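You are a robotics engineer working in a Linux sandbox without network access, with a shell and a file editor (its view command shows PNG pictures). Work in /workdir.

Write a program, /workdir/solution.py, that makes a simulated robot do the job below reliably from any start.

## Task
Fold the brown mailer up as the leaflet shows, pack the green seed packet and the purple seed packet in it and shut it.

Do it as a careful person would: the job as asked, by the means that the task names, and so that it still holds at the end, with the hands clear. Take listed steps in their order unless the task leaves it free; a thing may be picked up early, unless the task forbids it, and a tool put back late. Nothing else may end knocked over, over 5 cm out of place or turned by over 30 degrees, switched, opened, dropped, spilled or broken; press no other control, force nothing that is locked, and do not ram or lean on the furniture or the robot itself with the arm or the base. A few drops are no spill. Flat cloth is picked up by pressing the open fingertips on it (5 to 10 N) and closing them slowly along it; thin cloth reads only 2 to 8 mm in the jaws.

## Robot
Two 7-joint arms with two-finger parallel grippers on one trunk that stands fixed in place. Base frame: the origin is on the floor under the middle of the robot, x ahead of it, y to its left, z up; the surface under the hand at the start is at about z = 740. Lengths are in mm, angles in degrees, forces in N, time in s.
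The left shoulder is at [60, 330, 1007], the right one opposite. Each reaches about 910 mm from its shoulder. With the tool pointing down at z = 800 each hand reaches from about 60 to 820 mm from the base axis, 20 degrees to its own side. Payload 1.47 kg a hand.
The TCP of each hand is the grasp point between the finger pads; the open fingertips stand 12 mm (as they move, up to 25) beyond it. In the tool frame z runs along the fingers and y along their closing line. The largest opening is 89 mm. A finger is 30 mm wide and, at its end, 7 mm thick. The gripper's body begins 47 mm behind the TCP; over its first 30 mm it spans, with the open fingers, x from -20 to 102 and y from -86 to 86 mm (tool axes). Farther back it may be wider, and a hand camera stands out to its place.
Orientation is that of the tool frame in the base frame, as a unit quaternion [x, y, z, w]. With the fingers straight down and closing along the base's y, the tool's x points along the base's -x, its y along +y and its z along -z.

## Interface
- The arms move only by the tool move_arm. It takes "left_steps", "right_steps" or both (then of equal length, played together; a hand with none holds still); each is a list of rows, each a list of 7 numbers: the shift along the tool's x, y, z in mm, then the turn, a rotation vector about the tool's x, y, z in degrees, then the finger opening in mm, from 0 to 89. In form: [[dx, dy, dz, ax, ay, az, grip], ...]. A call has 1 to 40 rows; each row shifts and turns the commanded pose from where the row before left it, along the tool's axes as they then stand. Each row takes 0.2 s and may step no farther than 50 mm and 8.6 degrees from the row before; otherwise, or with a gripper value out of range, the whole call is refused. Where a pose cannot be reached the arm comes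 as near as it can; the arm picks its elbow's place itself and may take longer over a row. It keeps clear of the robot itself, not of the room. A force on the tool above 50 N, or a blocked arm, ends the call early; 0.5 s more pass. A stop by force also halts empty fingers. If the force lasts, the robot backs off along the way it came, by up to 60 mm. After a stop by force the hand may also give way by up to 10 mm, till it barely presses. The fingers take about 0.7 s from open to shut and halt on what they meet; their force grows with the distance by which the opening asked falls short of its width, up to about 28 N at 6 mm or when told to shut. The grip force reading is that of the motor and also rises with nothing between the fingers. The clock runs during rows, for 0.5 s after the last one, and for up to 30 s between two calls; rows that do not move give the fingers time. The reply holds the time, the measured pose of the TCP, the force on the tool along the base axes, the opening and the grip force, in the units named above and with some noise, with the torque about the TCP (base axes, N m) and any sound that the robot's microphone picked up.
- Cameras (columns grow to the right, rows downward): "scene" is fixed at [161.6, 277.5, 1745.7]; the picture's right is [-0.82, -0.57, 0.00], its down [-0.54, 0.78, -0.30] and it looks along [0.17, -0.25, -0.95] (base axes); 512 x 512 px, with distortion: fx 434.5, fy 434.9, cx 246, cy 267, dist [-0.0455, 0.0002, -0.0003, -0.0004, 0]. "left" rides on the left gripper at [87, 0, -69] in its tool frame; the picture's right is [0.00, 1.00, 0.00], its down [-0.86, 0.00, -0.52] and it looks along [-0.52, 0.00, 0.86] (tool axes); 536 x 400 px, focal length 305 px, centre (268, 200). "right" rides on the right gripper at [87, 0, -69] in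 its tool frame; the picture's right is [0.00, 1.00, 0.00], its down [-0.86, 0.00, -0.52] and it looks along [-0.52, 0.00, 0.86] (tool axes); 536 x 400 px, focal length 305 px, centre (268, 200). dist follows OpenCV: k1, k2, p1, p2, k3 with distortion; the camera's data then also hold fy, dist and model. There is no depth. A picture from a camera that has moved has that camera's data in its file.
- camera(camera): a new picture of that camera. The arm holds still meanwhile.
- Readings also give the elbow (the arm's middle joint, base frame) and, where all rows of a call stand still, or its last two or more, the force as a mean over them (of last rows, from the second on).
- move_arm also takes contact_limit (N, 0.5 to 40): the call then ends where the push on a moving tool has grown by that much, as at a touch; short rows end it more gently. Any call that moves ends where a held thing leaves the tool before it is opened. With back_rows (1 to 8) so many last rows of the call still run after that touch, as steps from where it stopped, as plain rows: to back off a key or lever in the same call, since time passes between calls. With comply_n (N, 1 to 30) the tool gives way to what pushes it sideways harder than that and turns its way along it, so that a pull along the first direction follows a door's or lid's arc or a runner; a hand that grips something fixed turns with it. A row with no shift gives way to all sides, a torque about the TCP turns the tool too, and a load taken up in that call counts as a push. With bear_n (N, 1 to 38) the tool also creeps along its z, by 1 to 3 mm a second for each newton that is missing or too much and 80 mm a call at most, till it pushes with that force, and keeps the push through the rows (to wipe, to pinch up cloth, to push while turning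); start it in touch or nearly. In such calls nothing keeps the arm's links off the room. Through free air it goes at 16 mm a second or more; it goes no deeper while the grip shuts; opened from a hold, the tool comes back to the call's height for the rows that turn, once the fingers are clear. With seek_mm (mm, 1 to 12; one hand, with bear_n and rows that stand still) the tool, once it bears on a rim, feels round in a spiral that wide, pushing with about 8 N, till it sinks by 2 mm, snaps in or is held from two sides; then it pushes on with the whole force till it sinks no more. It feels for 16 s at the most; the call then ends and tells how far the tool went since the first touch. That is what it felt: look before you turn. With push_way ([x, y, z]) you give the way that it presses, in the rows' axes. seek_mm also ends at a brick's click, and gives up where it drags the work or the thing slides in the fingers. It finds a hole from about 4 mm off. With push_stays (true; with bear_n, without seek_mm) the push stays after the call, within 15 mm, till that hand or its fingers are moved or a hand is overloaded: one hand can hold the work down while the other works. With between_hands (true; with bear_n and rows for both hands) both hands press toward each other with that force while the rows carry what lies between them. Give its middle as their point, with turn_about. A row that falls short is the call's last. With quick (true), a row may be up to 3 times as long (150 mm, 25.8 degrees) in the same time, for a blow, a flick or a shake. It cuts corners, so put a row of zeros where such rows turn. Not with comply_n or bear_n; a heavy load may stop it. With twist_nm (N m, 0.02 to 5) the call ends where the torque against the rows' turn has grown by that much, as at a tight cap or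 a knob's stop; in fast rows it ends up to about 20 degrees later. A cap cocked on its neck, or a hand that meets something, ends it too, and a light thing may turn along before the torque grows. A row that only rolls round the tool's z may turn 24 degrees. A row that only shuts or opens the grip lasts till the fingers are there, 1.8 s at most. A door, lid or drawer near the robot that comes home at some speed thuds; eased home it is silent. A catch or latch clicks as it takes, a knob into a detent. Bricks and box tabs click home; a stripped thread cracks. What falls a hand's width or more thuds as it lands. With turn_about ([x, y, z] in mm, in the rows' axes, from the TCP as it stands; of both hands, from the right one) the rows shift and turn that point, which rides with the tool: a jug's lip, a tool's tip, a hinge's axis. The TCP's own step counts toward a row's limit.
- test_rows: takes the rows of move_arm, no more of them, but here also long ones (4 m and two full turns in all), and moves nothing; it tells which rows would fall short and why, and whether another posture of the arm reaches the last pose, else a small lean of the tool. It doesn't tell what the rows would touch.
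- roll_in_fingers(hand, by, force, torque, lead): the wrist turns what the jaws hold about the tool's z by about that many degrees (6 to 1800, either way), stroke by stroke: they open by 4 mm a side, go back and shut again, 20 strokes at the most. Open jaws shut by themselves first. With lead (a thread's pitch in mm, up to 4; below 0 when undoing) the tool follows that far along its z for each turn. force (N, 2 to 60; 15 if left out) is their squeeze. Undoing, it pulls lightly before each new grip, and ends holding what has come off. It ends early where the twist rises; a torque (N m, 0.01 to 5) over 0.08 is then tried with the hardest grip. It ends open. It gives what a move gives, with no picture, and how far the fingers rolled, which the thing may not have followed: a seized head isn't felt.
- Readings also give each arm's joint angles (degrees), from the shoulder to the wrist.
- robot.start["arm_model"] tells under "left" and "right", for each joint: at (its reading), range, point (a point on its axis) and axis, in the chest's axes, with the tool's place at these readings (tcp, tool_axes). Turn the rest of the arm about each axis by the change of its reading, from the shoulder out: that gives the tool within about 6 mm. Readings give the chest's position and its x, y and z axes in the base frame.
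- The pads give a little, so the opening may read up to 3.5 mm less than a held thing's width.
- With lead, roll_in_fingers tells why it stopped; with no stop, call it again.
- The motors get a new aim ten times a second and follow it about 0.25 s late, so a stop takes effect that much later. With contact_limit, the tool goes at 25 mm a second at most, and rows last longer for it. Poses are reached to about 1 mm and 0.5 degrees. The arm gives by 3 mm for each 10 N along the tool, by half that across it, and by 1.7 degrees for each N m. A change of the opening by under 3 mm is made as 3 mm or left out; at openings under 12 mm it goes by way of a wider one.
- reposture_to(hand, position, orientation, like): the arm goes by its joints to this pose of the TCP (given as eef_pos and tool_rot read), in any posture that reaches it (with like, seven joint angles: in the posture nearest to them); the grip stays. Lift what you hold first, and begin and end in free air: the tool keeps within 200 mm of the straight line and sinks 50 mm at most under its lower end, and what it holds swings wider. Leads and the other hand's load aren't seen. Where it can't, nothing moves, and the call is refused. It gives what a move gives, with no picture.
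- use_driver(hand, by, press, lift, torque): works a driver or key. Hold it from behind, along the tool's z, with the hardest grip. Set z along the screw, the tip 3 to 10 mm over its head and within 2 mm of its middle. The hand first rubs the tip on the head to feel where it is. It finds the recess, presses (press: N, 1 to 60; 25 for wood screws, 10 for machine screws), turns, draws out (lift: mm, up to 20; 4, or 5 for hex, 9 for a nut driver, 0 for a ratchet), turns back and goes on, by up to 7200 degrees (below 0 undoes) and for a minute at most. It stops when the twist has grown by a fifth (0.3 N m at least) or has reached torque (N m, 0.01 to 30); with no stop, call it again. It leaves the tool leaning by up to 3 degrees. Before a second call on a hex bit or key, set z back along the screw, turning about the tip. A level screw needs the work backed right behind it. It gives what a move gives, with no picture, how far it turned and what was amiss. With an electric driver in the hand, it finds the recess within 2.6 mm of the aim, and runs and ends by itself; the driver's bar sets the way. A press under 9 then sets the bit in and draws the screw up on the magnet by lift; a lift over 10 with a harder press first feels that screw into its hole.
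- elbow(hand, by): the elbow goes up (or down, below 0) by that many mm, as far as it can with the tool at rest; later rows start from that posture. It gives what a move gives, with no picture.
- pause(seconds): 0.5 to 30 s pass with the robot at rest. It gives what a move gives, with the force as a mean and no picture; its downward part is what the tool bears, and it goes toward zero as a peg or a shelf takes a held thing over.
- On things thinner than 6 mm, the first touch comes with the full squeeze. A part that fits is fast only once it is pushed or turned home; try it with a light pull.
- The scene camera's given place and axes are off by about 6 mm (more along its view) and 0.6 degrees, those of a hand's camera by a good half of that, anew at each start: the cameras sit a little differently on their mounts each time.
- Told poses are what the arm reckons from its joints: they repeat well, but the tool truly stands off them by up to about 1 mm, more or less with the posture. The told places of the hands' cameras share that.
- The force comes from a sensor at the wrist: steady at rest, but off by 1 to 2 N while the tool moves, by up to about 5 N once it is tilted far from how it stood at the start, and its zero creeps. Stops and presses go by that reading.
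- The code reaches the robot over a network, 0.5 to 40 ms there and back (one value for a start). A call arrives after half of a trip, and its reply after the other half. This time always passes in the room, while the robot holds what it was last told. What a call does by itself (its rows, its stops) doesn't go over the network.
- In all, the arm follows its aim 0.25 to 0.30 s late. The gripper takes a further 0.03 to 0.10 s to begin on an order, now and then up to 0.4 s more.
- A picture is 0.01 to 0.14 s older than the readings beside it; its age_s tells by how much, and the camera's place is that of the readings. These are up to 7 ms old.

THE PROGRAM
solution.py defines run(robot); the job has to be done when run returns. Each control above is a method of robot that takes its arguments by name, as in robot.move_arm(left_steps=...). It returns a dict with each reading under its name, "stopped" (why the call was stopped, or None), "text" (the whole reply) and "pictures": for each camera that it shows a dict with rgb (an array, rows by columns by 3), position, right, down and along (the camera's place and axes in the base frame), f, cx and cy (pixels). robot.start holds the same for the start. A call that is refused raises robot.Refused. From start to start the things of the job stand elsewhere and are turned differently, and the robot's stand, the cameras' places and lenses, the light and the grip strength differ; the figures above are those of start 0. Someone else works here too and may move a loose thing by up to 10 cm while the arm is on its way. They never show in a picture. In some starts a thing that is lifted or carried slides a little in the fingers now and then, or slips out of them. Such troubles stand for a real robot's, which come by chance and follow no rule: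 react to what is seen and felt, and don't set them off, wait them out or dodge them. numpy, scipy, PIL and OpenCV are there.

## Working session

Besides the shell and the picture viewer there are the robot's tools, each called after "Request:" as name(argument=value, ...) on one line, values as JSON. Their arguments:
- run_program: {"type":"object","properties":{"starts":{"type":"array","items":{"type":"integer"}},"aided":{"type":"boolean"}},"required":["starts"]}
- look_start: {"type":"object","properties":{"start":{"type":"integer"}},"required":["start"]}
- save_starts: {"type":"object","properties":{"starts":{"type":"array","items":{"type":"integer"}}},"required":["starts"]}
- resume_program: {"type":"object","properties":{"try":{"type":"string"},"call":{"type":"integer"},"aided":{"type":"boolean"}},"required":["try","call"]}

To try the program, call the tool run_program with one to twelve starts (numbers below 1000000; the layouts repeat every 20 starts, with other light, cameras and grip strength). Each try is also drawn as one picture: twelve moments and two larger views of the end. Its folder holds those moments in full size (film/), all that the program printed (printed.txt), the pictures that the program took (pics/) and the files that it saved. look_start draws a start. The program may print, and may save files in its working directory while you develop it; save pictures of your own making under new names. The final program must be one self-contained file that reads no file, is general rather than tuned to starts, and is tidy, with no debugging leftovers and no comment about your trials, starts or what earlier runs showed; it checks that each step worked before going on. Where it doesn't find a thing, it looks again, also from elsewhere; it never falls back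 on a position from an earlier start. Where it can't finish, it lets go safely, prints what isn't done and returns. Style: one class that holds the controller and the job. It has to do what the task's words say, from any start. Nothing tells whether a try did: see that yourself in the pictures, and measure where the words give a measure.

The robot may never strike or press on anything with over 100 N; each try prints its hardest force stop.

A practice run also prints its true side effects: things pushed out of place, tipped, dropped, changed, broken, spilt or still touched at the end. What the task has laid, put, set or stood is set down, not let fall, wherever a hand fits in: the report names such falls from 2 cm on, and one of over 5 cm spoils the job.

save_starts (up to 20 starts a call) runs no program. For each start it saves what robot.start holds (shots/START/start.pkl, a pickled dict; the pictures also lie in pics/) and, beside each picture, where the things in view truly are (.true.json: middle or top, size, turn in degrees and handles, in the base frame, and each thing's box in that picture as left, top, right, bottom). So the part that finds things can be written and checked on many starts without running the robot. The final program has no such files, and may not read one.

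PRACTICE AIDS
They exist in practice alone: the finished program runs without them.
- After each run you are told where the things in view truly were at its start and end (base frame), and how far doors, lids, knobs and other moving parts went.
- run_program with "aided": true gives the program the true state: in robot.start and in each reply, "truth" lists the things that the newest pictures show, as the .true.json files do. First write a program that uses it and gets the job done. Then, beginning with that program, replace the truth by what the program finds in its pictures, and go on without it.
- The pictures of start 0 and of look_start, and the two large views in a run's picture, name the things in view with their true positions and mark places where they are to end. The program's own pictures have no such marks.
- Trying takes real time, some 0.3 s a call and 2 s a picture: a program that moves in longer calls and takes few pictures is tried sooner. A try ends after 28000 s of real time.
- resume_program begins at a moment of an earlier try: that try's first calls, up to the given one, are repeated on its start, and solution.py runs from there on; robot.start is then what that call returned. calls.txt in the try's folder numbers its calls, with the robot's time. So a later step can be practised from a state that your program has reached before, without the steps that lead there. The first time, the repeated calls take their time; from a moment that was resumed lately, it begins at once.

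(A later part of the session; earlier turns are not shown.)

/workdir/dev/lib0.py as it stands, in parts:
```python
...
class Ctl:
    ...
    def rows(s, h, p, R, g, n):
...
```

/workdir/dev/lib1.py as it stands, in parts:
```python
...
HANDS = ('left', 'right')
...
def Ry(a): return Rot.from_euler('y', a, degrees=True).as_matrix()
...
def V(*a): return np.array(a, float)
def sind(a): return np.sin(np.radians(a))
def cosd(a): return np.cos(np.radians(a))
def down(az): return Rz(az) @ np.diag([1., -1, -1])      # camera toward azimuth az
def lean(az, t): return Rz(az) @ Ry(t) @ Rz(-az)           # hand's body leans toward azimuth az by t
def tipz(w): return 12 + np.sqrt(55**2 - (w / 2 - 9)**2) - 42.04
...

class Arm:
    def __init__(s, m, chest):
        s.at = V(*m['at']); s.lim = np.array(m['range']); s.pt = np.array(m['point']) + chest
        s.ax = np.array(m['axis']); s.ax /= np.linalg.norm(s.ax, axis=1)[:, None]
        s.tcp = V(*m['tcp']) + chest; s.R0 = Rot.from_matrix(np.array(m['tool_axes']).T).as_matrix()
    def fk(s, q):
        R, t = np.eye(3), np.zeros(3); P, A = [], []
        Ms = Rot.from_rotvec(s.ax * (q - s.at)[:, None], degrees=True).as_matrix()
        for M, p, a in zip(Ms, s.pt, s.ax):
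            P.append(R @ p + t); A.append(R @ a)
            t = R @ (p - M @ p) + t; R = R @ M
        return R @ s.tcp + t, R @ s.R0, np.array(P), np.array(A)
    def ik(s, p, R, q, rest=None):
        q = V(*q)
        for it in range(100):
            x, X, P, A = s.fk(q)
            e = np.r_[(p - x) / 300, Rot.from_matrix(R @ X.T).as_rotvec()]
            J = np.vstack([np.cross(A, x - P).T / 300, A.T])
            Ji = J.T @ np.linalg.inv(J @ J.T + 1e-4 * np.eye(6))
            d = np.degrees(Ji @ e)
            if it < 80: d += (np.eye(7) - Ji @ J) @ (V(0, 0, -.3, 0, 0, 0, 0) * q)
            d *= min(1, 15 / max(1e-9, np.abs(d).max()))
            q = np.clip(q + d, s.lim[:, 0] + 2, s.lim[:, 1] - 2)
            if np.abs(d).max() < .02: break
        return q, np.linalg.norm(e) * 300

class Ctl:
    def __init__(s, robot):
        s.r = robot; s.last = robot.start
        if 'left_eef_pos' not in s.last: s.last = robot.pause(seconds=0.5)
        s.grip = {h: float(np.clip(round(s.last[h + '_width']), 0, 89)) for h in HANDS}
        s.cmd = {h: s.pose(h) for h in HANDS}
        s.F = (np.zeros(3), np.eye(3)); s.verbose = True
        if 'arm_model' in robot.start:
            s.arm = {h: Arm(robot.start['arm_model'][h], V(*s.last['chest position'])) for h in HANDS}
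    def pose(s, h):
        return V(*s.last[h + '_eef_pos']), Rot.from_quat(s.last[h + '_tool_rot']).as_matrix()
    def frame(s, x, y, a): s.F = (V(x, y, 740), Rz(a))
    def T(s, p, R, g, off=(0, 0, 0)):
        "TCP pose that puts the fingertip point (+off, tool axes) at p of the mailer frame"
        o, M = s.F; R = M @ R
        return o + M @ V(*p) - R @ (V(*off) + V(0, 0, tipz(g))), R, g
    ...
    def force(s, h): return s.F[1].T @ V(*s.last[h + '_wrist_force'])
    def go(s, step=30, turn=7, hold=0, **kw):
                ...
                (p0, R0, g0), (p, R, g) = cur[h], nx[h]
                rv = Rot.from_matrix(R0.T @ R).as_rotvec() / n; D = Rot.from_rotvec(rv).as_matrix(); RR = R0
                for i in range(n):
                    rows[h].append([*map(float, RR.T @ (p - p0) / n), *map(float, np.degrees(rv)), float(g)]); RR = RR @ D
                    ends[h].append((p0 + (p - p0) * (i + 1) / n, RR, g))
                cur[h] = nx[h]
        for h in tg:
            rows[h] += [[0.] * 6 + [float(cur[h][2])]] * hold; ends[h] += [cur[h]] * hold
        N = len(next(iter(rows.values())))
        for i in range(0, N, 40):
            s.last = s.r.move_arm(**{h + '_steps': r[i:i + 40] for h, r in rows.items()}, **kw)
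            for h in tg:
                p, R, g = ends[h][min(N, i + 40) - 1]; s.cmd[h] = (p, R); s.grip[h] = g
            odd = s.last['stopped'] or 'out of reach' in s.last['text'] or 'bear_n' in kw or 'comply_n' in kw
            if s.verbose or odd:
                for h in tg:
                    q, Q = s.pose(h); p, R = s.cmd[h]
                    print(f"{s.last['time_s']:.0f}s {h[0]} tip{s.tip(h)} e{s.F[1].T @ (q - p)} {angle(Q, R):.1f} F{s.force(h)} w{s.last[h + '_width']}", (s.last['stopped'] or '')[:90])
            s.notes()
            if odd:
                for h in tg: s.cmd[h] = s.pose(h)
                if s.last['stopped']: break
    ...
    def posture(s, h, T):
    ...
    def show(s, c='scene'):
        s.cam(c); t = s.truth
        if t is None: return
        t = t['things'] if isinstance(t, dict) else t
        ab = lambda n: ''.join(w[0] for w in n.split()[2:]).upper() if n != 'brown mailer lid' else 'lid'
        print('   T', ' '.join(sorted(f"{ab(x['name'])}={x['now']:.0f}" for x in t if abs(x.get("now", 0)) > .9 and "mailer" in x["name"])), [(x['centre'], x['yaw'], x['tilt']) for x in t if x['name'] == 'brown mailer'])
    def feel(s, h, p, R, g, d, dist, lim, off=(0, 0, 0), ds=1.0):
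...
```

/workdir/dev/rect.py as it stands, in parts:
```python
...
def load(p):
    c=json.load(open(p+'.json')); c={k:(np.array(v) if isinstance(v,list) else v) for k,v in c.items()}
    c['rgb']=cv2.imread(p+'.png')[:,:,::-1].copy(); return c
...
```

Request:
run_program(starts=[7], aided=true)

```text
start 7: the program ran to its end; ended at 108 s after 62 calls; force stops 1, the hardest at 53 N; side effects: seed box is still touched; picture: runs/010_start7/film.png
truly, at the start (base frame, mm): brown mailer middle [341.0, 143.0, 741.0], turned -88.0 degrees; seed packet middle [246.0, -74.0, 749.0], turned -6.0 degrees; brown mailer inside top [345.0, 143.0, 743.0], turned -88.0 degrees; seed packet middle [463.0, -40.0, 749.0], turned -101.0 degrees; drive brush middle [436.0, -173.0, 769.0], turned -90.0 degrees; brown mailer left back ear middle [416.0, 242.0, 741.0], turned to 0.0 degrees (shut 90.0, open 0.0); brown mailer left lid wing middle [495.0, 238.0, 741.0], turned to 0.0 degrees (shut 90.0, open 0.0); brown mailer left wall top middle [336.0, 286.0, 741.0], turned to -0.0 degrees (shut 90.0, open 0.0); brown mailer left inner wall middle [335.0, 319.0, 741.0], turned to -0.0 degrees (shut 90.0, open 0.0); brown mailer left outer wall middle [337.0, 252.0, 741.0], turned to -0.0 degrees (shut 90.0, open 0.0); short brush middle [420.0, -241.0, 769.0], turned -90.0 degrees; divider middle [395.0, 511.0, 789.0], turned 0.0 degrees; roller rest middle [420.0, -206.0, 747.0], turned -90.0 degrees; brown mailer back wall middle [421.0, 146.0, 741.0], turned to -0.0 degrees (shut 90.0, open 0.0); brown mailer lid middle [499.0, 149.0, 741.0], turned to -0.0 degrees (shut 90.0, open 0.0); brown mailer right inner wall middle [348.0, -33.0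, 741.0], turned to -0.0 degrees (shut 90.0, open 0.0)
truly, at the end (base frame, mm): brown mailer middle [351.0, 146.0, 741.0], turned -86.0 degrees; seed packet middle [246.0, -74.0, 749.0], turned -6.0 degrees; brown mailer inside top [355.0, 146.0, 743.0], turned -86.0 degrees; seed packet middle [463.0, -40.0, 749.0], turned -101.0 degrees; brown mailer front wall middle [272.0, 140.0, 742.0], turned to 0.2 degrees (shut 90.0, open 0.0); brown mailer back wall middle [430.0, 152.0, 741.0], turned to 0.0 degrees (shut 90.0, open 0.0); brown mailer right front ear middle [280.0, 44.0, 742.0], turned to 0.0 degrees (shut 90.0, open 0.0); brown mailer left outer wall middle [343.0, 255.0, 742.0], turned to 0.2 degrees (shut 90.0, open 0.0); brown mailer left back ear middle [421.0, 248.0, 742.0], turned to 0.1 degrees (shut 90.0, open 0.0); brown mailer right outer wall middle [359.0, 37.0, 742.0], turned to 0.1 degrees (shut 90.0, open 0.0); brown mailer right back ear middle [435.0, 56.0, 742.0], turned to 0.0 degrees (shut 90.0, open 0.0); brown mailer left front ear middle [266.0, 236.0, 742.0], turned to 0.0 degrees (shut 90.0, open 0.0); brown mailer left wall top middle [340.0, 288.0, 742.0], turned to -0.0 degrees (shut 90.0, open 0.0); brown mailer lid middle [508.0, 157.0, 742.0], turned to -0.0 degrees (shut 90.0, open 0.0); brown mailer right wall top middle [361.0, 3.0, 742.0], turned to -0.0 degrees (shut 90.0, open 0.0); brown mailer left lid wing middle [501.0, 246.0, 742.0], turned to 0.0 degrees (shut 90.0, open 0.0)
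truly, parts that move: brown mailer left back ear turns from 90 (shut) to 0 (open) degrees: 0 at the start, 0 to 0.1 on the way, 0.1 at the end; brown mailer left lid wing turns from 90 (shut) to 0 (open) degrees: 0 at the start, 0 to 0 on the way, 0 at the end; brown mailer left wall top turns from 90 (shut) to 0 (open) degrees: -0 at the start, -0 to -0 on the way, -0 at the end; brown mailer left inner wall turns from 90 (shut) to 0 (open) degrees: -0 at the start, -0 to -0 on the way, -0 at the end; brown mailer left outer wall turns from 90 (shut) to 0 (open) degrees: -0 at the start, -0 to 0.2 on the way, 0.2 at the end; brown mailer back wall turns from 90 (shut) to 0 (open) degrees: -0 at the start, -0 to -0 on the way, 0 at the end; brown mailer lid turns from 90 (shut) to 0 (open) degrees: -0 at the start, -0 to -0 on the way, -0 at the end; brown mailer right inner wall turns from 90 (shut) to 0 (open) degrees: -0 at the start, -0 to -0 on the way, -0 at the end
posture right [ 73.3   2.    0.1 126.8 -10.1  49.1 167.8] 0.0 [53.3, 2.1, 20.1, 126.7, -10.7, 49.3, 168.1] [ 0.3 -0.5  0.2] None
posture left [  21.8    3.4   -0.1  124.    11.8   80.6 -161. ] 0.0 [30.3, 3.4, -8.6, 124.0, 12.2, 80.7, -161.3] [-0.3 -0.3 -0.1] None
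11s l tip[15.1 15.3 20. ] e[0.1 0.2 0. ] 0.1 F[ 0.8 -1.  -0.5] w88.9 
11s r tip[-90.9 -30.   23.4] e[ 0.4  0.  -0.1] 0.2 F[-0.  -0.3 -0.1] w50.2 
feel left [15. 15.  5.] tip [15.2 15.1 10. ] [ 1.3  3.3  6.1  9.2 12.4 15.5] [-4.   1.1 14.8]
feel right [-113.  -30.    0.] tip [-88.6 -30.    4.5] [0.  0.2 0.  0.4 0.6 2.2] [ 0.2 -1.   2.2]
feel right [-105.5  -30.     1. ] tip [-82.8 -30.1   4.3] [ 0.1 -0.   0.  -0.7  0.2  0.1  0.4  0.4  0.7  0.7  0.8  2.4  2.3  2.7  3.9] [-4.  -2.4  3.3]
35s r tip[-82.5 -30.1   4.5] e[-1.6 -0.1 -2.1] 0.4 F[-3.5 -1.3  0. ] w50.9 
36s r tip[-82.3 -30.3   7.1] e[-1.5 -0.3 -1.4] 0.5 F[-3.5 -0.5 -0.8] w50.9 
37s r tip[-81.4 -30.8  12.3] e[-1.4 -0.7 -2.1] 0.5 F[-3.  -0.5 -1.7] w50.9 
   T FW=7 [([343.0, 143.0, 741.0], -88.0, 0)]
40s r tip[-60.4 -29.5  47.5] e[ 0.3  0.5 -0.3] 0.2 F[0. 0. 0.] w50.2 
   T  [([343.0, 143.0, 741.0], -88.0, 0)]
70 [-0.15, -0.16, -0.06]   T  [([343.0, 143.0, 741.0], -88.0, 0)]
back [-0.06, -0.08, -0.02]   T  [([343.0, 143.0, 741.0], -88.0, 0)]
90 [-0.05, -0.07, -0.01]   T  [([343.0, 143.0, 741.0], -88.0, 0)]
back [-0.09, 0.01, 0.27]   T  [([343.0, 143.0, 741.0], -88.0, 0)]
110 [-4.61, -1.68, 3.98]   T  [([343.0, 143.0, 741.0], -88.0, 0)]
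back [-0.2, -0.06, 0.1]   T  [([343.0, 143.0, 741.0], -88.0, 0)]
130 [-17.89, -8.68, 17.53]   T  [([346.0, 143.0, 741.0], -87.0, 0)]
back [-0.07, -0.16, 0.14]   T  [([346.0, 143.0, 741.0], -87.0, 0)]
80s r tip[  6.5 -24.5  49.5] e[-11.4   5.1  18.9] 3.7 F[-4.4 -2.3  4.7] w50.9 stopped in row 27 (right hand): the force on the tool passed its limit at 53 N (the readin
150 [-30.66, -18.77, 36.87]   T  [([350.0, 145.0, 741.0], -86.0, 0)]
back [-0.15, -0.11, 0.08]   T  [([351.0, 146.0, 741.0], -86.0, 0)]
   T  [([351.0, 146.0, 741.0], -86.0, 0)]
```

```bash
cd /workdir && python3 -c "import matplotlib" ; python3 -c "import mujoco"; which gcc g++ cc; cat > dev/geom.py <<'EOF'
# ---- hand envelope: boxes (centre, half sizes, rotation) in the tool frame
def hand_boxes(w, wrist=True):
    t = tipz(w); I = np.eye(3); B = []
    def bar(a, b, hx, hy):
        a, b = V(*a), V(*b); d = b - a; L = np.linalg.norm(d); z = d / L
        x = V(1, 0, 0) if abs(z[0]) < 1e-6 else np.cross(V(0, 1, 0), z); y = np.cross(z, x)
        return ((a + b) / 2, V(hx, hy, L / 2), np.column_stack([x, y, z]))
    for s in (-1, 1):
        B.append((V(0, s * (w / 2 + 3), t - 20), V(15.5, 3, 20), I))
        B.append((V(0, s * (w / 2 + 6), t - 26), V(15.5, 6, 18), I))
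        B.append(bar((0, s * (w / 2 + 9), t - 44), (0, s * (w / 2 + 28), t - 63), 15, 7))
        B.append(bar((0, s * (w / 2 + 9), t - 44), (0, s * 20, -76), 14, 6))
        k = np.interp(w, [0, 45, 89], [46, 65, 79]), np.interp(w, [0, 45, 89], [-38, -50, -68])
        B.append(bar((0, s * (w / 2 + 24), t - 61), (0, s * (k[0] + 3), k[1]), 7, 6))
        B.append(bar((0, s * k[0], k[1] + 4), (0, s * 40, -88), 7, 6))
    B.append((V(4, 0, -70), V(25, 50, 23), I))
    B.append((V(1, 0, -122), V(35, 48, 30), I))
    B.append((V(-46, 0, -101), V(13, 17, 22), I))
    B.append((V(88, 0, -84), V(15, 15, 15), Ry(-31)))
    B.append(bar((30, 0, -125), (80, 0, -95), 6, 6))
    if wrist: B.append((V(0, 0, -215), V(38, 38, 65), I))
    return B
_G = np.array([(a, b, c) for a in np.linspace(-1, 1, 5) for b in np.linspace(-1, 1, 5) for c in np.linspace(-1, 1, 7) if max(abs(a), abs(b), abs(c)) == 1])
def place(B, p, R): return [(p + R @ c, h, R @ M) for c, h, M in B]
def points(B): return np.vstack([c + (_G * h) @ M.T for c, h, M in B])
def sdf(B, P):
    out = []
    for c, h, M in B:
        q = np.abs((P - c) @ M) - h
        out.append((np.linalg.norm(np.maximum(q, 0), axis=1) + np.minimum(q.max(1), 0)).min())
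    return np.array(out)
def gap(Ta, Tb):
    A = place(hand_boxes(Ta[2]), *Ta[:2]); B = place(hand_boxes(Tb[2]), *Tb[:2])
    return min(sdf(A, points(B)).min(), sdf(B, points(A)).min())
EOF
python3 - <<'EOF'
s=open('dev/lib1.py').read()
s=s.replace("""        N = len(next(iter(rows.values())))
""","""        N = len(next(iter(rows.values())))
        at = lambda h, i: ends[h][i] if h in tg else (*s.cmd[h], s.grip[h])
        gaps = [gap(at('left', i), at('right', i)) for i in sorted({*range(0, N, 3), N - 1})]
        if min(gaps) < 8: print('   !! hands', np.array(gaps))
        if min(gaps) < 0: raise SystemExit
""")
open('dev/lib1.py','w').write(s)
EOF
cat > dev/e1.py <<'EOF'
def run(robot):
    c = Ctl(robot); c.frame(341, 143, 2.1)
    RR = lean(180, 8) @ down(-90); W = 30; v = -40
    RL = lean(0, 30) @ down(0)
    off = (0, W / 2 * np.sign(RR[:, 1] @ V(-1, 0, 0)), 0)
    c.posture('right', c.T((-125, v, 150), RR, 89))
    c.posture('left', c.T((15, 15, 150), RL, 89))
    c.go(left=c.T((15, 15, 20), RL, 89), right=c.T((-116, v, 20), RR, W, off), hold=3)
    c.feel('left', (15, 15, 10), RL, 89, (0, 0, -1), 15, 22)
    p, f = c.feel('right', (-113, v, 3), RR, W, (0, 0, -1), 10, 1.5, ds=.5, off=off)
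    p[2] += f * .3 + .3
    p, f = c.feel('right', p, RR, W, (1, 0, 0), 20, 7, ds=1, off=off)
    r = -p[0] - 49
    for a in (3, 6, 10, 15, 20, 25, 30, 40, 50, 60):
        c.go(right=c.T((-49 - r * cosd(a), v, p[2] + r * sind(a)), RR, W, off), step=3)
        c.show('right')
    RL2 = lean(80, 35) @ down(-10)
    c.go(left=[c.T((15, 15, 60), RL, 89), c.T((25, 62, 60), RL2, 0), c.T((25, 62, 10), RL2, 0)])
    c.feel('left', (25, 62, 8), RL2, 0, (0, 0, -1), 15, 15)
    def at(a, r=48):
        return c.T((-49 - 1.5 * sind(a) - r * cosd(a), v, 1.5 - 1.5 * cosd(a) + r * sind(a)), RR, W, off)
    c.verbose = False
    for a in (70, 90, 110, 130, 150):
        c.go(right=[at(b) for b in range(60, a + 1, 5)], step=5, hold=3)
        print(a, c.last['right_mean force'], end=''); c.show('right')
        c.go(right=[at(b) for b in range(a, 39, -5)], step=10, hold=3)
        print('back', c.last['right_mean force'], end=''); c.show('right')
    robot.pause(seconds=20); c.show('right')
EOF
cat dev/lib1.py dev/geom.py dev/e1.py > solution.py
```

```text
Traceback (most recent call last):
  File "<string>", line 1, in <module>
    import matplotlib
ModuleNotFoundError: No module named 'matplotlib'
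which: no gcc in (/usr/local/sbin:/usr/local/bin:/usr/sbin:/usr/bin:/sbin:/bin)
which: no g++ in (/usr/local/sbin:/usr/local/bin:/usr/sbin:/usr/bin:/sbin:/bin)
which: no cc in (/usr/local/sbin:/usr/local/bin:/usr/sbin:/usr/bin:/sbin:/bin)
```

Request:
run_program(starts=[7], aided=true)

```text
start 7: the program ran to its end; ended at 122 s after 92 calls; force stops 0; side effects: seed box is still touched; picture: runs/011_start7/film.png
truly, at the start (base frame, mm): brown mailer middle [341.0, 143.0, 741.0], turned -88.0 degrees; seed packet middle [246.0, -74.0, 749.0], turned -6.0 degrees; brown mailer inside top [345.0, 143.0, 743.0], turned -88.0 degrees; seed packet middle [463.0, -40.0, 749.0], turned -101.0 degrees; drive brush middle [436.0, -173.0, 769.0], turned -90.0 degrees; brown mailer left back ear middle [416.0, 242.0, 741.0], turned to 0.0 degrees (shut 90.0, open 0.0); brown mailer left lid wing middle [495.0, 238.0, 741.0], turned to 0.0 degrees (shut 90.0, open 0.0); brown mailer left wall top middle [336.0, 286.0, 741.0], turned to -0.0 degrees (shut 90.0, open 0.0); brown mailer left inner wall middle [335.0, 319.0, 741.0], turned to -0.0 degrees (shut 90.0, open 0.0); brown mailer left outer wall middle [337.0, 252.0, 741.0], turned to -0.0 degrees (shut 90.0, open 0.0); short brush middle [420.0, -241.0, 769.0], turned -90.0 degrees; divider middle [395.0, 511.0, 789.0], turned 0.0 degrees; roller rest middle [420.0, -206.0, 747.0], turned -90.0 degrees; brown mailer back wall middle [421.0, 146.0, 741.0], turned to -0.0 degrees (shut 90.0, open 0.0); brown mailer lid middle [499.0, 149.0, 741.0], turned to -0.0 degrees (shut 90.0, open 0.0); brown mailer right inner wall middle [348.0, -33.0, 741.0], turned to -0.0 degrees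 (shut 90.0, open 0.0)
truly, at the end (base frame, mm): brown mailer middle [344.0, 142.0, 741.0], turned -88.0 degrees; seed packet middle [246.0, -74.0, 749.0], turned -6.0 degrees; brown mailer inside top [348.0, 143.0, 743.0], turned -88.0 degrees; seed packet middle [463.0, -40.0, 749.0], turned -101.0 degrees; brown mailer left outer wall middle [341.0, 251.0, 742.0], turned to 0.1 degrees (shut 90.0, open 0.0); brown mailer left back ear middle [419.0, 241.0, 742.0], turned to 0.1 degrees (shut 90.0, open 0.0); brown mailer front wall middle [265.0, 140.0, 742.0], turned to 0.0 degrees (shut 90.0, open 0.0); brown mailer left wall top middle [339.0, 285.0, 742.0], turned to -0.0 degrees (shut 90.0, open 0.0); brown mailer right front ear middle [270.0, 44.0, 742.0], turned to -0.0 degrees (shut 90.0, open 0.0); brown mailer back wall middle [424.0, 145.0, 741.0], turned to 0.0 degrees (shut 90.0, open 0.0); brown mailer left inner wall middle [338.0, 318.0, 742.0], turned to -0.0 degrees (shut 90.0, open 0.0); brown mailer left front ear middle [263.0, 236.0, 742.0], turned to 0.0 degrees (shut 90.0, open 0.0); brown mailer right outer wall middle [348.0, 34.0, 742.0], turned to -0.0 degrees (shut 90.0, open 0.0); brown mailer left lid wing middle [498.0, 237.0, 742.0], turned to 0.0 degrees (shut 90.0, open 0.0); brown mailer right wall top middle [349.0, 0.0, 742.0], turned to -0.0 degrees (shut 90.0, open 0.0); brown mailer lid middle [502.0, 148.0, 742.0], turned to -0.0 degrees (shut 90.0, open 0.0)
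truly, parts that move: brown mailer left back ear turns from 90 (shut) to 0 (open) degrees: 0 at the start, 0 to 0.1 on the way, 0.1 at the end; brown mailer left lid wing turns from 90 (shut) to 0 (open) degrees: 0 at the start, 0 to 0 on the way, 0 at the end; brown mailer left wall top turns from 90 (shut) to 0 (open) degrees: -0 at the start, -0 to -0 on the way, -0 at the end; brown mailer left inner wall turns from 90 (shut) to 0 (open) degrees: -0 at the start, -0 to -0 on the way, -0 at the end; brown mailer left outer wall turns from 90 (shut) to 0 (open) degrees: -0 at the start, -0 to 0.1 on the way, 0.1 at the end; brown mailer back wall turns from 90 (shut) to 0 (open) degrees: -0 at the start, -0 to -0 on the way, 0 at the end; brown mailer lid turns from 90 (shut) to 0 (open) degrees: -0 at the start, -0 to -0 on the way, -0 at the end; brown mailer right inner wall turns from 90 (shut) to 0 (open) degrees: -0 at the start, -0 to -0 on the way, -0 at the end
.9 
13s r tip[-100.8  -40.5   22. ] e[ 0.3 -0.4 -0.1] 0.3 F[-0.  -0.1  0. ] w29.6 
feel left [15. 15.  2.] tip [15.3 15.2  9.9] [ 1.6  5.   7.7 10.6 13.9 16.8 20.  22.8] [-6.6  2.4 23.7]
feel right [-113.   -40.     0.5] tip [-97.9 -40.    3.2] [ 0.  -0.1  0.  -0.1  1.9] [ 0.4 -1.   2. ]
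feel right [-93.  -40.    1.4] tip [-78.9 -39.2   5.7] [0.3 0.3 0.4 0.1 0.3 0.2 2.5 1.7 2.2 2.6 2.4 2.1 2.4 2.3 2.2 2.6 3.  2.3 2.2 2.7] [-2.6 -0.1  3.8]
42s r tip[-77.7 -40.5   6.2] e[ 0.5 -0.5  0.4] 0.3 F[ 0.1 -0.2  0.3] w29.6 
   T  [([343.0, 143.0, 741.0], -88.0, 0)]
43s r tip[-78.4 -40.7   8.4] e[-0.5 -0.6  0.4] 0.2 F[-0.2 -0.3  0.1] w29.6 
   T  [([343.0, 143.0, 741.0], -88.0, 0)]
44s r tip[-77.5 -40.3  11.7] e[-0.  -0.3  0.6] 0.2 F[ 0.1 -0.1  0.1] w29.6 
   T  [([343.0, 143.0, 741.0], -88.0, 0)]
44s r tip[-76.9 -39.7  14.9] e[-0.2  0.3  0.1] 0.2 F[-0.2 -0.1 -0.1] w29.6 
   T  [([343.0, 143.0, 741.0], -88.0, 0)]
45s r tip[-75.8 -40.1  19.3] e[-0.3 -0.   0.8] 0.2 F[-0.2 -0.1 -0.1] w29.6 
   T  [([343.0, 143.0, 741.0], -88.0, 0)]
46s r tip[-73.8 -39.7  23. ] e[0.2 0.3 1. ] 0.2 F[-0.2 -0.2  0. ] w29.6 
   T  [([343.0, 143.0, 741.0], -88.0, 0)]
47s r tip[-72.6 -40.1  25.7] e[-0.3 -0.   0.3] 0.2 F[-0.2  0.1  0. ] w29.6 
   T  [([343.0, 143.0, 741.0], -88.0, 0)]
48s r tip[-68.5 -39.7  32.7] e[-0.6  0.3  1. ] 0.2 F[-0.2  0.   0.1] w29.6 
   T  [([343.0, 143.0, 741.0], -88.0, 0)]
50s r tip[-62.6 -39.7  38.3] e[-0.1  0.3  1.1] 0.2 F[-0.1 -0.2  0.2] w29.6 
   T  [([343.0, 143.0, 741.0], -88.0, 0)]
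51s r tip[-55.9 -40.3  42.3] e[ 0.3 -0.3  0.7] 0.2 F[-0.3  0.  -0.2] w29.6 
   T  [([343.0, 143.0, 741.0], -88.0, 0)]
54s l tip[25.  62.1  9.1] e[ 0.1  0.2 -0.9] 0.4 F[-0.4 -0.5 -0.3] w0.0 
feel left [25. 62. -1.] tip [24.7 61.8  4.5] [-0.1 -0.2  2.3  5.5  5.6  8.5 11.4 14.8 17.6] [-5.9  1.2 17.5]
70 [-0.29, -0.2, -0.05]   T  [([343.0, 143.0, 741.0], -88.0, 0)]
back [-0.03, -0.19, 0.2]   T  [([343.0, 143.0, 741.0], -88.0, 0)]
90 [-0.16, -0.18, 0.02]   T  [([343.0, 143.0, 741.0], -88.0, 0)]
back [0.01, -0.17, 0.16]   T  [([344.0, 143.0, 741.0], -88.0, 0)]
110 [-0.22, -0.19, 0.28]   T  [([344.0, 143.0, 741.0], -88.0, 0)]
back [-0.2, -0.14, 0.15]   T  [([344.0, 143.0, 741.0], -88.0, 0)]
130 [-0.17, -0.26, 0.32]   T  [([344.0, 143.0, 741.0], -88.0, 0)]
back [-0.03, -0.03, 0.3]   T  [([344.0, 142.0, 741.0], -88.0, 0)]
150 [-0.12, -0.13, 0.28]   T  [([344.0, 142.0, 741.0], -88.0, 0)]
back [0.01, 0.03, 0.22]   T  [([344.0, 142.0, 741.0], -88.0, 0)]
   T  [([344.0, 142.0, 741.0], -88.0, 0)]
```

```bash
cd /workdir && python3 - <<'EOF'
s=open('dev/e1.py').read()
s=s.replace("lean(180, 8) @ down(-90); W = 30","lean(180, 4) @ down(-90); W = 50")
s=s.replace("(0, 0, -1), 10, 1.5, ds=.5, off=off)\n    p[2] += f * .3 + .3\n    p, f = c.feel('right', p, RR, W, (1, 0, 0), 20, 7, ds=1, off=off)",
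"(0, 0, -1), 10, 4, ds=.5, off=off)\n    p, f = c.feel('right', p, RR, W, (1, 0, 0), 14, 9, ds=1, off=off)")
s=s.replace("v = -40","v = -45").replace("(15, 15, ","(22, 15, ")
s=s.replace("""        c.show('right')
    RL2""","""        c.show('right')
        if a > 5 and abs(c.force('right')[0]) < 1: return
    RL2""")
s=s.replace("p[2] + r * sind(a))","p[2] + 1.5 + r * sind(a))")
open('dev/e1.py','w').write(s)
EOF
cat dev/lib1.py dev/geom.py dev/e1.py > solution.py
```

```text
(no output)
```

Request:
run_program(starts=[7], aided=true)

```text
start 7: the program ran to its end; ended at 121 s after 89 calls; force stops 0; side effects: seed box is still touched; picture: runs/012_start7/film.png
truly, at the start (base frame, mm): brown mailer middle [341.0, 143.0, 741.0], turned -88.0 degrees; seed packet middle [246.0, -74.0, 749.0], turned -6.0 degrees; brown mailer inside top [345.0, 143.0, 743.0], turned -88.0 degrees; seed packet middle [463.0, -40.0, 749.0], turned -101.0 degrees; drive brush middle [436.0, -173.0, 769.0], turned -90.0 degrees; brown mailer left back ear middle [416.0, 242.0, 741.0], turned to 0.0 degrees (shut 90.0, open 0.0); brown mailer left lid wing middle [495.0, 238.0, 741.0], turned to 0.0 degrees (shut 90.0, open 0.0); brown mailer left wall top middle [336.0, 286.0, 741.0], turned to -0.0 degrees (shut 90.0, open 0.0); brown mailer left inner wall middle [335.0, 319.0, 741.0], turned to -0.0 degrees (shut 90.0, open 0.0); brown mailer left outer wall middle [337.0, 252.0, 741.0], turned to -0.0 degrees (shut 90.0, open 0.0); short brush middle [420.0, -241.0, 769.0], turned -90.0 degrees; divider middle [395.0, 511.0, 789.0], turned 0.0 degrees; roller rest middle [420.0, -206.0, 747.0], turned -90.0 degrees; brown mailer back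 wall middle [421.0, 146.0, 741.0], turned to -0.0 degrees (shut 90.0, open 0.0); brown mailer lid middle [499.0, 149.0, 741.0], turned to -0.0 degrees (shut 90.0, open 0.0); brown mailer right inner wall middle [348.0, -33.0, 741.0], turned to -0.0 degrees (shut 90.0, open 0.0)
truly, at the end (base frame, mm): brown mailer middle [355.0, 143.0, 741.0], turned -86.0 degrees; seed packet middle [246.0, -74.0, 749.0], turned -6.0 degrees; brown mailer inside top [359.0, 143.0, 743.0], turned -86.0 degrees; seed packet middle [463.0, -40.0, 749.0], turned -101.0 degrees; brown mailer left outer wall middle [348.0, 252.0, 742.0], turned to 0.1 degrees (shut 90.0, open 0.0); brown mailer front wall middle [277.0, 138.0, 751.0], turned to 19.0 degrees (shut 90.0, open 0.0); brown mailer left back ear middle [427.0, 244.0, 742.0], turned to 0.1 degrees (shut 90.0, open 0.0); brown mailer right front ear middle [285.0, 42.0, 751.0], turned to -0.0 degrees (shut 90.0, open 0.0); brown mailer left wall top middle [346.0, 285.0, 742.0], turned to -0.0 degrees (shut 90.0, open 0.0); brown mailer left front ear middle [273.0, 234.0, 751.0], turned to 0.0 degrees (shut 90.0, open 0.0); brown mailer back wall middle [434.0, 148.0, 742.0], turned to 0.0 degrees (shut 90.0, open 0.0); brown mailer left inner wall middle [344.0, 318.0, 742.0], turned to -0.0 degrees (shut 90.0, open 0.0); brown mailer right outer wall middle [362.0, 34.0, 742.0], turned to 0.0 degrees (shut 90.0, open 0.0); brown mailer right wall top middle [364.0, 0.0, 742.0], turned to -0.0 degrees (shut 90.0, open 0.0); brown mailer left lid wing middle [506.0, 242.0, 742.0], turned to -0.0 degrees (shut 90.0, open 0.0); brown mailer lid middle [512.0, 153.0, 742.0], turned to -0.1 degrees (shut 90.0, open 0.0)
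truly, parts that move: brown mailer left back ear turns from 90 (shut) to 0 (open) degrees: 0 at the start, 0 to 0.1 on the way, 0.1 at the end; brown mailer left lid wing turns from 90 (shut) to 0 (open) degrees: 0 at the start, 0 to 0 on the way, -0 at the end; brown mailer left wall top turns from 90 (shut) to 0 (open) degrees: -0 at the start, -0 to -0 on the way, -0 at the end; brown mailer left inner wall turns from 90 (shut) to 0 (open) degrees: -0 at the start, -0 to -0 on the way, -0 at the end; brown mailer left outer wall turns from 90 (shut) to 0 (open) degrees: -0 at the start, -0 to 0.3 on the way, 0.1 at the end; brown mailer back wall turns from 90 (shut) to 0 (open) degrees: -0 at the start, -0 to 1.8 on the way, 0 at the end; brown mailer lid turns from 90 (shut) to 0 (open) degrees: -0 at the start, -0.1 to -0 on the way, -0.1 at the end; brown mailer right inner wall turns from 90 (shut) to 0 (open) degrees: -0 at the start, -0 to -0 on the way, -0 at the end
 tip [21.9 14.6  9.8] [ 1.8  4.5  7.5 10.5 13.4 16.5 19.6 22.6] [-6.2  2.2 23.4]
feel right [-113.   -45.    -1.5] tip [-88.3 -45.1   2.3] [ 0.1 -0.2 -0.1 -0.1  0.8  1.   2.3  2.6  4.4] [-0.2 -1.4  4.4]
feel right [-99.  -45.   -1.5] tip [-80.4 -44.1   2.1] [0.8 1.6 2.5 2.8 2.8 2.9 3.2 4.8 5.  6.5 6.7 8.2 8.5 9.4] [-9.5 -1.6  7.1]
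40s r tip[-78.7 -45.8   2.7] e[-4.5 -0.7 -1.9] 0.7 F[-6.1 -0.3  0.3] w51.3 
   T  [([345.0, 142.0, 741.0], -87.0, 0)]
41s r tip[-78.2 -46.1   5.3] e[-4.3 -0.9 -1.9] 0.7 F[-5.5  0.  -0.5] w51.3 
   T FW=3 [([345.0, 142.0, 741.0], -87.0, 0)]
42s r tip[-77.6 -46.2   8.3] e[-4.1 -1.  -2.4] 0.9 F[-6.3 -0.6 -0.9] w51.3 
   T FW=6 [([346.0, 142.0, 741.0], -87.0, 0)]
43s r tip[-76.9 -46.4  11.9] e[-4.3 -1.3 -3. ] 0.9 F[-6.3 -0.8 -1.2] w51.3 
   T FW=9 [([346.0, 142.0, 741.0], -87.0, 0)]
44s r tip[-76.2 -46.4  16.4] e[-5.  -1.2 -2.7] 0.8 F[-6.3 -0.3 -1.5] w51.3 
   T FW=12 [([346.0, 142.0, 742.0], -87.0, 1)]
45s r tip[-74.7 -46.8  20.1] e[-5.1 -1.5 -3. ] 0.9 F[-7.6 -0.3 -1.2] w51.7 
   T BW=1 FW=14 [([346.0, 142.0, 742.0], -87.0, 1)]
46s r tip[-73.2 -46.5  24.2] e[-5.6 -1.3 -2.9] 1.1 F[-8.5 -1.3 -0.8] w52.1 
   T BW=2 FW=16 [([347.0, 142.0, 743.0], -87.0, 2)]
47s r tip[-67.8 -46.4  32.4] e[-5.2 -1.2 -1.7] 1.0 F[-7.8 -1.3  0.4] w51.7 
   T FW=30 [([347.0, 142.0, 741.0], -87.0, 0)]
48s r tip[-62.7 -46.2  39.5] e[-6.2 -1.  -0.9] 1.2 F[-8.5 -1.8  2.5] w52.1 
   T FW=38 [([347.0, 142.0, 741.0], -87.0, 0)]
50s r tip[-55.5 -45.8  46.4] e[-6.  -0.8  0.8] 1.3 F[-10.9  -4.7   7.1] w53.2 
   T FW=47 [([348.0, 142.0, 741.0], -87.0, 0)]
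53s l tip[24.8 61.9  9.3] e[-0.1 -0.1 -0.7] 0.3 F[-0.5 -0.1 -0.8] w0.0 
feel left [25. 62.  0.] tip [24.8 62.   4.2] [ 0.3  0.3  2.4  5.7  6.5  9.  12.1 15.4] [-4.6  0.2 15. ]
70 [-0.19, 0.01, 0.08]   T FW=19 [([354.0, 143.0, 741.0], -86.0, 0)]
back [-0.13, -0.05, 0.29]   T FW=19 [([354.0, 143.0, 741.0], -86.0, 0)]
90 [-0.27, -0.16, 0.29]   T FW=19 [([354.0, 143.0, 741.0], -86.0, 0)]
back [-0.12, -0.11, 0.24]   T FW=19 [([354.0, 143.0, 741.0], -86.0, 0)]
110 [-0.24, -0.28, 0.33]   T FW=19 [([354.0, 143.0, 741.0], -86.0, 0)]
back [-0.21, -0.14, 0.17]   T FW=19 [([354.0, 143.0, 741.0], -86.0, 0)]
130 [-0.3, 0.24, 0.28]   T FW=19 [([354.0, 143.0, 741.0], -86.0, 0)]
back [-0.01, -0.13, 0.29]   T FW=19 [([355.0, 143.0, 741.0], -86.0, 0)]
150 [-0.18, -0.16, 0.27]   T FW=19 [([355.0, 143.0, 741.0], -86.0, 0)]
back [-0.03, 0.03, 0.27]   T FW=19 [([355.0, 143.0, 741.0], -86.0, 0)]
   T FW=19 [([355.0, 143.0, 741.0], -86.0, 0)]
```

```bash
cd /workdir && tail -3 runs/012_start7/calls.txt && python3 - <<'EOF'
s=open('dev/lib1.py').read()
s=s.replace("""        if 'arm_model' in robot.start:
            s.arm = {h: Arm(robot.start['arm_model'][h], V(*s.last['chest position'])) for h in HANDS}
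""","""        s.arm = {h: Arm(robot.start.get('arm_model', MODEL)[h], V(0, 0, 1007)) for h in HANDS}
""")
import pickle
s=s.replace("class Arm:","MODEL = "+repr(pickle.load(open('shots/0/start.pkl','rb'))['arm_model'])+"\nclass Arm:")
open('dev/lib1.py','w').write(s)
EOF
cat > dev/e1.py <<'EOF'
def run(robot):
    c = Ctl(robot); c.frame(355, 143, 3.7)
    W = 30; v = -45; c.verbose = False
    def at(a, r=48):
        b = np.clip(90 - a, 0, 40); RR = lean(180, b) @ down(-90)
        off = (0, W / 2 * np.sign(RR[:, 1] @ V(-1, 0, 0)), 0)
        if a < 50: p = V(-49 - 60 * cosd(a), v, 60 * sind(a)) + 12 * V(sind(b), 0, -cosd(b))
        else: p = V(-49 - 1.5 * sind(a) - r * cosd(a), v, 1.5 - 1.5 * cosd(a) + r * sind(a))
        return c.T(p, RR, W, off)
    p, R, g = at(17)
    c.go(right=[(p + V(-30, 0, 40), R, g), (p + V(-15, 0, 0), R, g), (p, R, g)], step=10)
    lo = 20
    for a in (45, 70, 90, 110, 130, 150):
        c.go(right=[at(b) for b in range(lo, a + 1, 5)], step=8, hold=3)
        print(a, c.last['right_mean force'], end=''); c.show('right')
        lo = max(20, a - 70)
        c.go(right=[at(b) for b in range(a, lo - 1, -5)], step=10, hold=3)
        print('back', c.last['right_mean force'], end=''); c.show('right')
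    robot.pause(seconds=20); c.show('right')
EOF
cat dev/lib1.py dev/geom.py dev/e1.py > solution.py
```

```text
87 100.2 s camera
88 120.7 s pause
89 120.7 s camera
```

Request:
resume_program(try="012_start7", call=88, aided=true)

```text
start 7: the program crashed; ended at 124 s after 2 calls; force stops 0; side effects: seed box is still touched; picture: runs/013_start7/film.png
truly, at the start (base frame, mm): brown mailer middle [341.0, 143.0, 741.0], turned -88.0 degrees; seed packet middle [246.0, -74.0, 749.0], turned -6.0 degrees; brown mailer inside top [345.0, 143.0, 743.0], turned -88.0 degrees; seed packet middle [463.0, -40.0, 749.0], turned -101.0 degrees; drive brush middle [436.0, -173.0, 769.0], turned -90.0 degrees; brown mailer left back ear middle [416.0, 242.0, 741.0], turned to 0.0 degrees (shut 90.0, open 0.0); brown mailer left lid wing middle [495.0, 238.0, 741.0], turned to 0.0 degrees (shut 90.0, open 0.0); brown mailer left wall top middle [336.0, 286.0, 741.0], turned to -0.0 degrees (shut 90.0, open 0.0); brown mailer left inner wall middle [335.0, 319.0, 741.0], turned to -0.0 degrees (shut 90.0, open 0.0); brown mailer left outer wall middle [337.0, 252.0, 741.0], turned to -0.0 degrees (shut 90.0, open 0.0); short brush middle [420.0, -241.0, 769.0], turned -90.0 degrees; divider middle [395.0, 511.0, 789.0], turned 0.0 degrees; roller rest middle [420.0, -206.0, 747.0], turned -90.0 degrees; brown mailer back wall middle [421.0, 146.0, 741.0], turned to -0.0 degrees (shut 90.0, open 0.0); brown mailer lid middle [499.0, 149.0, 741.0], turned to -0.0 degrees (shut 90.0, open 0.0); brown mailer right inner wall middle [348.0, -33.0, 741.0], turned to -0.0 degrees (shut 90.0, open 0.0)
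truly, at the end (base frame, mm): brown mailer middle [355.0, 143.0, 741.0], turned -86.0 degrees; seed packet middle [246.0, -74.0, 749.0], turned -6.0 degrees; brown mailer inside top [359.0, 143.0, 743.0], turned -86.0 degrees; seed packet middle [463.0, -40.0, 749.0], turned -101.0 degrees; brown mailer left outer wall middle [348.0, 252.0, 742.0], turned to 0.1 degrees (shut 90.0, open 0.0); brown mailer left back ear middle [427.0, 244.0, 742.0], turned to 0.1 degrees (shut 90.0, open 0.0); brown mailer left wall top middle [346.0, 285.0, 742.0], turned to -0.0 degrees (shut 90.0, open 0.0); brown mailer front wall middle [278.0, 138.0, 751.0], turned to 19.0 degrees (shut 90.0, open 0.0); brown mailer right front ear middle [285.0, 42.0, 751.0], turned to -0.0 degrees (shut 90.0, open 0.0); brown mailer left front ear middle [273.0, 234.0, 751.0], turned to 0.0 degrees (shut 90.0, open 0.0); brown mailer back wall middle [434.0, 148.0, 742.0], turned to 0.0 degrees (shut 90.0, open 0.0); brown mailer left inner wall middle [344.0, 318.0, 742.0], turned to -0.0 degrees (shut 90.0, open 0.0); brown mailer left lid wing middle [506.0, 242.0, 742.0], turned to -0.0 degrees (shut 90.0, open 0.0); brown mailer right outer wall middle [362.0, 34.0, 742.0], turned to 0.0 degrees (shut 90.0, open 0.0); brown mailer lid middle [512.0, 153.0, 742.0], turned to -0.1 degrees (shut 90.0, open 0.0); brown mailer right wall top middle [364.0, 0.0, 742.0], turned to -0.0 degrees (shut 90.0, open 0.0)
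truly, parts that move: brown mailer left back ear turns from 90 (shut) to 0 (open) degrees: 0 at the start, 0 to 0.1 on the way, 0.1 at the end; brown mailer left lid wing turns from 90 (shut) to 0 (open) degrees: 0 at the start, 0 to 0 on the way, -0 at the end; brown mailer left wall top turns from 90 (shut) to 0 (open) degrees: -0 at the start, -0 to -0 on the way, -0 at the end; brown mailer left inner wall turns from 90 (shut) to 0 (open) degrees: -0 at the start, -0 to -0 on the way, -0 at the end; brown mailer left outer wall turns from 90 (shut) to 0 (open) degrees: -0 at the start, -0 to 0.3 on the way, 0.1 at the end; brown mailer back wall turns from 90 (shut) to 0 (open) degrees: -0 at the start, -0 to 1.8 on the way, 0 at the end; brown mailer lid turns from 90 (shut) to 0 (open) degrees: -0 at the start, -0.1 to -0 on the way, -0.1 at the end; brown mailer right inner wall turns from 90 (shut) to 0 (open) degrees: -0 at the start, -0 to -0 on the way, -0 at the end
123s r tip[-110.4  -43.5   39.2] e[-23.2   1.5  21.2] 0.3 F[-0.1 -0.3  0.1] w30.0 
   > right hand out of reach, approached as far as the arm can: row 9 (row 9: the arm would meet the robot's body; short by 6.0 mm and 0.0 degrees)
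124s r tip[-109.6  -43.2   39.3] e[-37.4   1.8  -3.5] 0.3 F[ 0.1 -0.2 -0.1] w30.0 
   > right hand out of reach, approached as far as the arm can: row 1 (row 1: the arm would meet the robot's body; short by 8.0 mm and 0.0 degrees)
Traceback (most recent call last):
  File "solution.py", line 179, in run
    print(a, c.last['right_mean force'], end=''); c.show('right')
             ~~~~~~^^^^^^^^^^^^^^^^^^^^
KeyError: 'right_mean force'
```

```bash
cd /workdir && sed -i 's/np.clip(90 - a, 0, 40)/np.clip(90 - a, 0, 22)/; s/if a < 50:/if a < 68:/' dev/e1.py && cat dev/lib1.py dev/geom.py dev/e1.py > solution.py
```

```text
(no output)
```

Request:
resume_program(try="012_start7", call=88, aided=true)

```text
start 7: the program ran to its end; ended at 192 s after 27 calls; force stops 0; side effects: seed box is still touched; seed box front is still touched; picture: runs/014_start7/film.png
truly, at the start (base frame, mm): brown mailer middle [341.0, 143.0, 741.0], turned -88.0 degrees; seed packet middle [246.0, -74.0, 749.0], turned -6.0 degrees; brown mailer inside top [345.0, 143.0, 743.0], turned -88.0 degrees; seed packet middle [463.0, -40.0, 749.0], turned -101.0 degrees; drive brush middle [436.0, -173.0, 769.0], turned -90.0 degrees; brown mailer left back ear middle [416.0, 242.0, 741.0], turned to 0.0 degrees (shut 90.0, open 0.0); brown mailer left lid wing middle [495.0, 238.0, 741.0], turned to 0.0 degrees (shut 90.0, open 0.0); brown mailer left wall top middle [336.0, 286.0, 741.0], turned to -0.0 degrees (shut 90.0, open 0.0); brown mailer left inner wall middle [335.0, 319.0, 741.0], turned to -0.0 degrees (shut 90.0, open 0.0); brown mailer left outer wall middle [337.0, 252.0, 741.0], turned to -0.0 degrees (shut 90.0, open 0.0); short brush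 middle [420.0, -241.0, 769.0], turned -90.0 degrees; divider middle [395.0, 511.0, 789.0], turned 0.0 degrees; roller rest middle [420.0, -206.0, 747.0], turned -90.0 degrees; brown mailer back wall middle [421.0, 146.0, 741.0], turned to -0.0 degrees (shut 90.0, open 0.0); brown mailer lid middle [499.0, 149.0, 741.0], turned to -0.0 degrees (shut 90.0, open 0.0); brown mailer right inner wall middle [348.0, -33.0, 741.0], turned to -0.0 degrees (shut 90.0, open 0.0)
truly, at the end (base frame, mm): brown mailer middle [356.0, 143.0, 741.0], turned -86.0 degrees; seed packet middle [246.0, -74.0, 749.0], turned -6.0 degrees; brown mailer inside top [360.0, 143.0, 743.0], turned -86.0 degrees; seed packet middle [463.0, -40.0, 749.0], turned -101.0 degrees; brown mailer left outer wall middle [348.0, 251.0, 742.0], turned to 0.1 degrees (shut 90.0, open 0.0); brown mailer front wall middle [301.0, 139.0, 771.0], turned to 77.6 degrees (shut 90.0, open 0.0); brown mailer left back ear middle [427.0, 245.0, 742.0], turned to 0.4 degrees (shut 90.0, open 0.0); brown mailer right front ear middle [307.0, 42.0, 770.0], turned to -3.8 degrees (shut 90.0, open 0.0); brown mailer left wall top middle [346.0, 285.0, 742.0], turned to -0.0 degrees (shut 90.0, open 0.0); brown mailer left front ear middle [293.0, 234.0, 770.0], turned to -3.8 degrees (shut 90.0, open 0.0); brown mailer back wall middle [436.0, 149.0, 741.0], turned to 0.0 degrees (shut 90.0, open 0.0); brown mailer left inner wall middle [343.0, 318.0, 742.0], turned to -0.0 degrees (shut 90.0, open 0.0); brown mailer right outer wall middle [365.0, 34.0, 742.0], turned to 0.0 degrees (shut 90.0, open 0.0); brown mailer right wall top middle [367.0, 0.0, 742.0], turned to -0.0 degrees (shut 90.0, open 0.0); brown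 mailer left lid wing middle [506.0, 243.0, 742.0], turned to 0.3 degrees (shut 90.0, open 0.0); brown mailer right back ear middle [441.0, 53.0, 742.0], turned to 0.0 degrees (shut 90.0, open 0.0)
truly, parts that move: brown mailer left back ear turns from 90 (shut) to 0 (open) degrees: 0 at the start, 0 to 0.4 on the way, 0.4 at the end; brown mailer left lid wing turns from 90 (shut) to 0 (open) degrees: 0 at the start, 0 to 0.4 on the way, 0.3 at the end; brown mailer left wall top turns from 90 (shut) to 0 (open) degrees: -0 at the start, -0 to -0 on the way, -0 at the end; brown mailer left inner wall turns from 90 (shut) to 0 (open) degrees: -0 at the start, -0 to -0 on the way, -0 at the end; brown mailer left outer wall turns from 90 (shut) to 0 (open) degrees: -0 at the start, -0 to 0.4 on the way, 0.1 at the end; brown mailer back wall turns from 90 (shut) to 0 (open) degrees: -0 at the start, -0 to 0.1 on the way, 0 at the end; brown mailer lid turns from 90 (shut) to 0 (open) degrees: -0 at the start, -0.1 to 0.1 on the way, 0.1 at the end; brown mailer right inner wall turns from 90 (shut) to 0 (open) degrees: -0 at the start, -0 to -0 on the way, -0 at the end
45 [-3.06, -1.02, -1.03]   T FW=44 [([355.0, 143.0, 742.0], -86.0, 0)]
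back [-0.2, -0.02, -0.06]   T FW=21 [([355.0, 143.0, 741.0], -86.0, 0)]
70 [-2.46, -0.98, -1.29]   T FW=67 [([356.0, 143.0, 742.0], -86.0, 0)]
back [0.01, 0.1, 0.1]   T FW=33 [([356.0, 143.0, 741.0], -86.0, 0)]
90 [-2.25, -0.46, -0.46]   T FW=87 [([356.0, 143.0, 742.0], -86.0, 0)]
back [0.04, -0.01, 0.58]   T FW=36 [([356.0, 143.0, 741.0], -86.0, 0)]
110 [-2.81, -0.36, 1.1]   T FW=106 [([356.0, 143.0, 741.0], -86.0, 0)]
back [-0.02, 0.2, 0.05]   T FW=54 [([356.0, 143.0, 741.0], -86.0, 0)]
130 [-1.71, 1.22, 2.77]   T FW=127 [([356.0, 143.0, 741.0], -86.0, 0)]
back [-0.12, 0.11, 0.05]   T FW=66 [([356.0, 143.0, 741.0], -86.0, 0)]
150 [-5.27, -3.03, 10.25]   T FW=143 LFE=-17 RFE=-17 [([356.0, 143.0, 741.0], -86.0, 0)]
back [-0.25, 0.18, 0.44]   T FW=78 LFE=-4 RFE=-4 [([356.0, 143.0, 741.0], -86.0, 0)]
   T FW=78 LFE=-4 RFE=-4 [([356.0, 143.0, 741.0], -86.0, 0)]
```

```bash
cd /workdir && cat > dev/e1.py <<'EOF'
def run(robot):
    c = Ctl(robot); c.frame(355, 143, 3.7)
    W = 60; v = -45; c.verbose = False
    def at(a, r=48):
        b = np.clip(90 - a, 0, 22); RR = lean(180, b) @ down(-90)
        off = (0, W / 2 * np.sign(RR[:, 1] @ V(-1, 0, 0)), 0)
        if a < 68: p = V(-49 - 60 * cosd(a), v, 60 * sind(a)) + 12 * V(sind(b), 0, -cosd(b))
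        else: p = V(-49 - 1.5 * sind(a) - r * cosd(a), v, 1.5 - 1.5 * cosd(a) + r * sind(a))
        return c.T(p, RR, W, off)
    p, R, g = at(17)
    c.go(right=[(p + V(-15, 0, 30), R, g), (p + V(-15, 0, 0), R, g), (p, R, g)], step=10)
    lo = 20
    for a, t in ((90, 0), (90, 0), (90, 1), (90, 4), (120, 0), (120, 3)):
        c.go(right=[at(b) for b in range(lo, a + 1, 10)], step=10, hold=3)
        print(a, c.last['right_mean force'], end='')
        for i in range(t): print(robot.pause(seconds=15)['right_mean force'], end='')
        c.show('right')
        lo = a - 60 - 10 * (a < 100)
        c.go(right=[at(b) for b in range(a, lo - 1, -10)], step=10, hold=3)
        print('back', c.last['right_mean force'], end=''); c.show('right')
    robot.pause(seconds=20); c.show('right')
EOF
cat dev/lib1.py dev/geom.py dev/e1.py > solution.py
```

```text
(no output)
```

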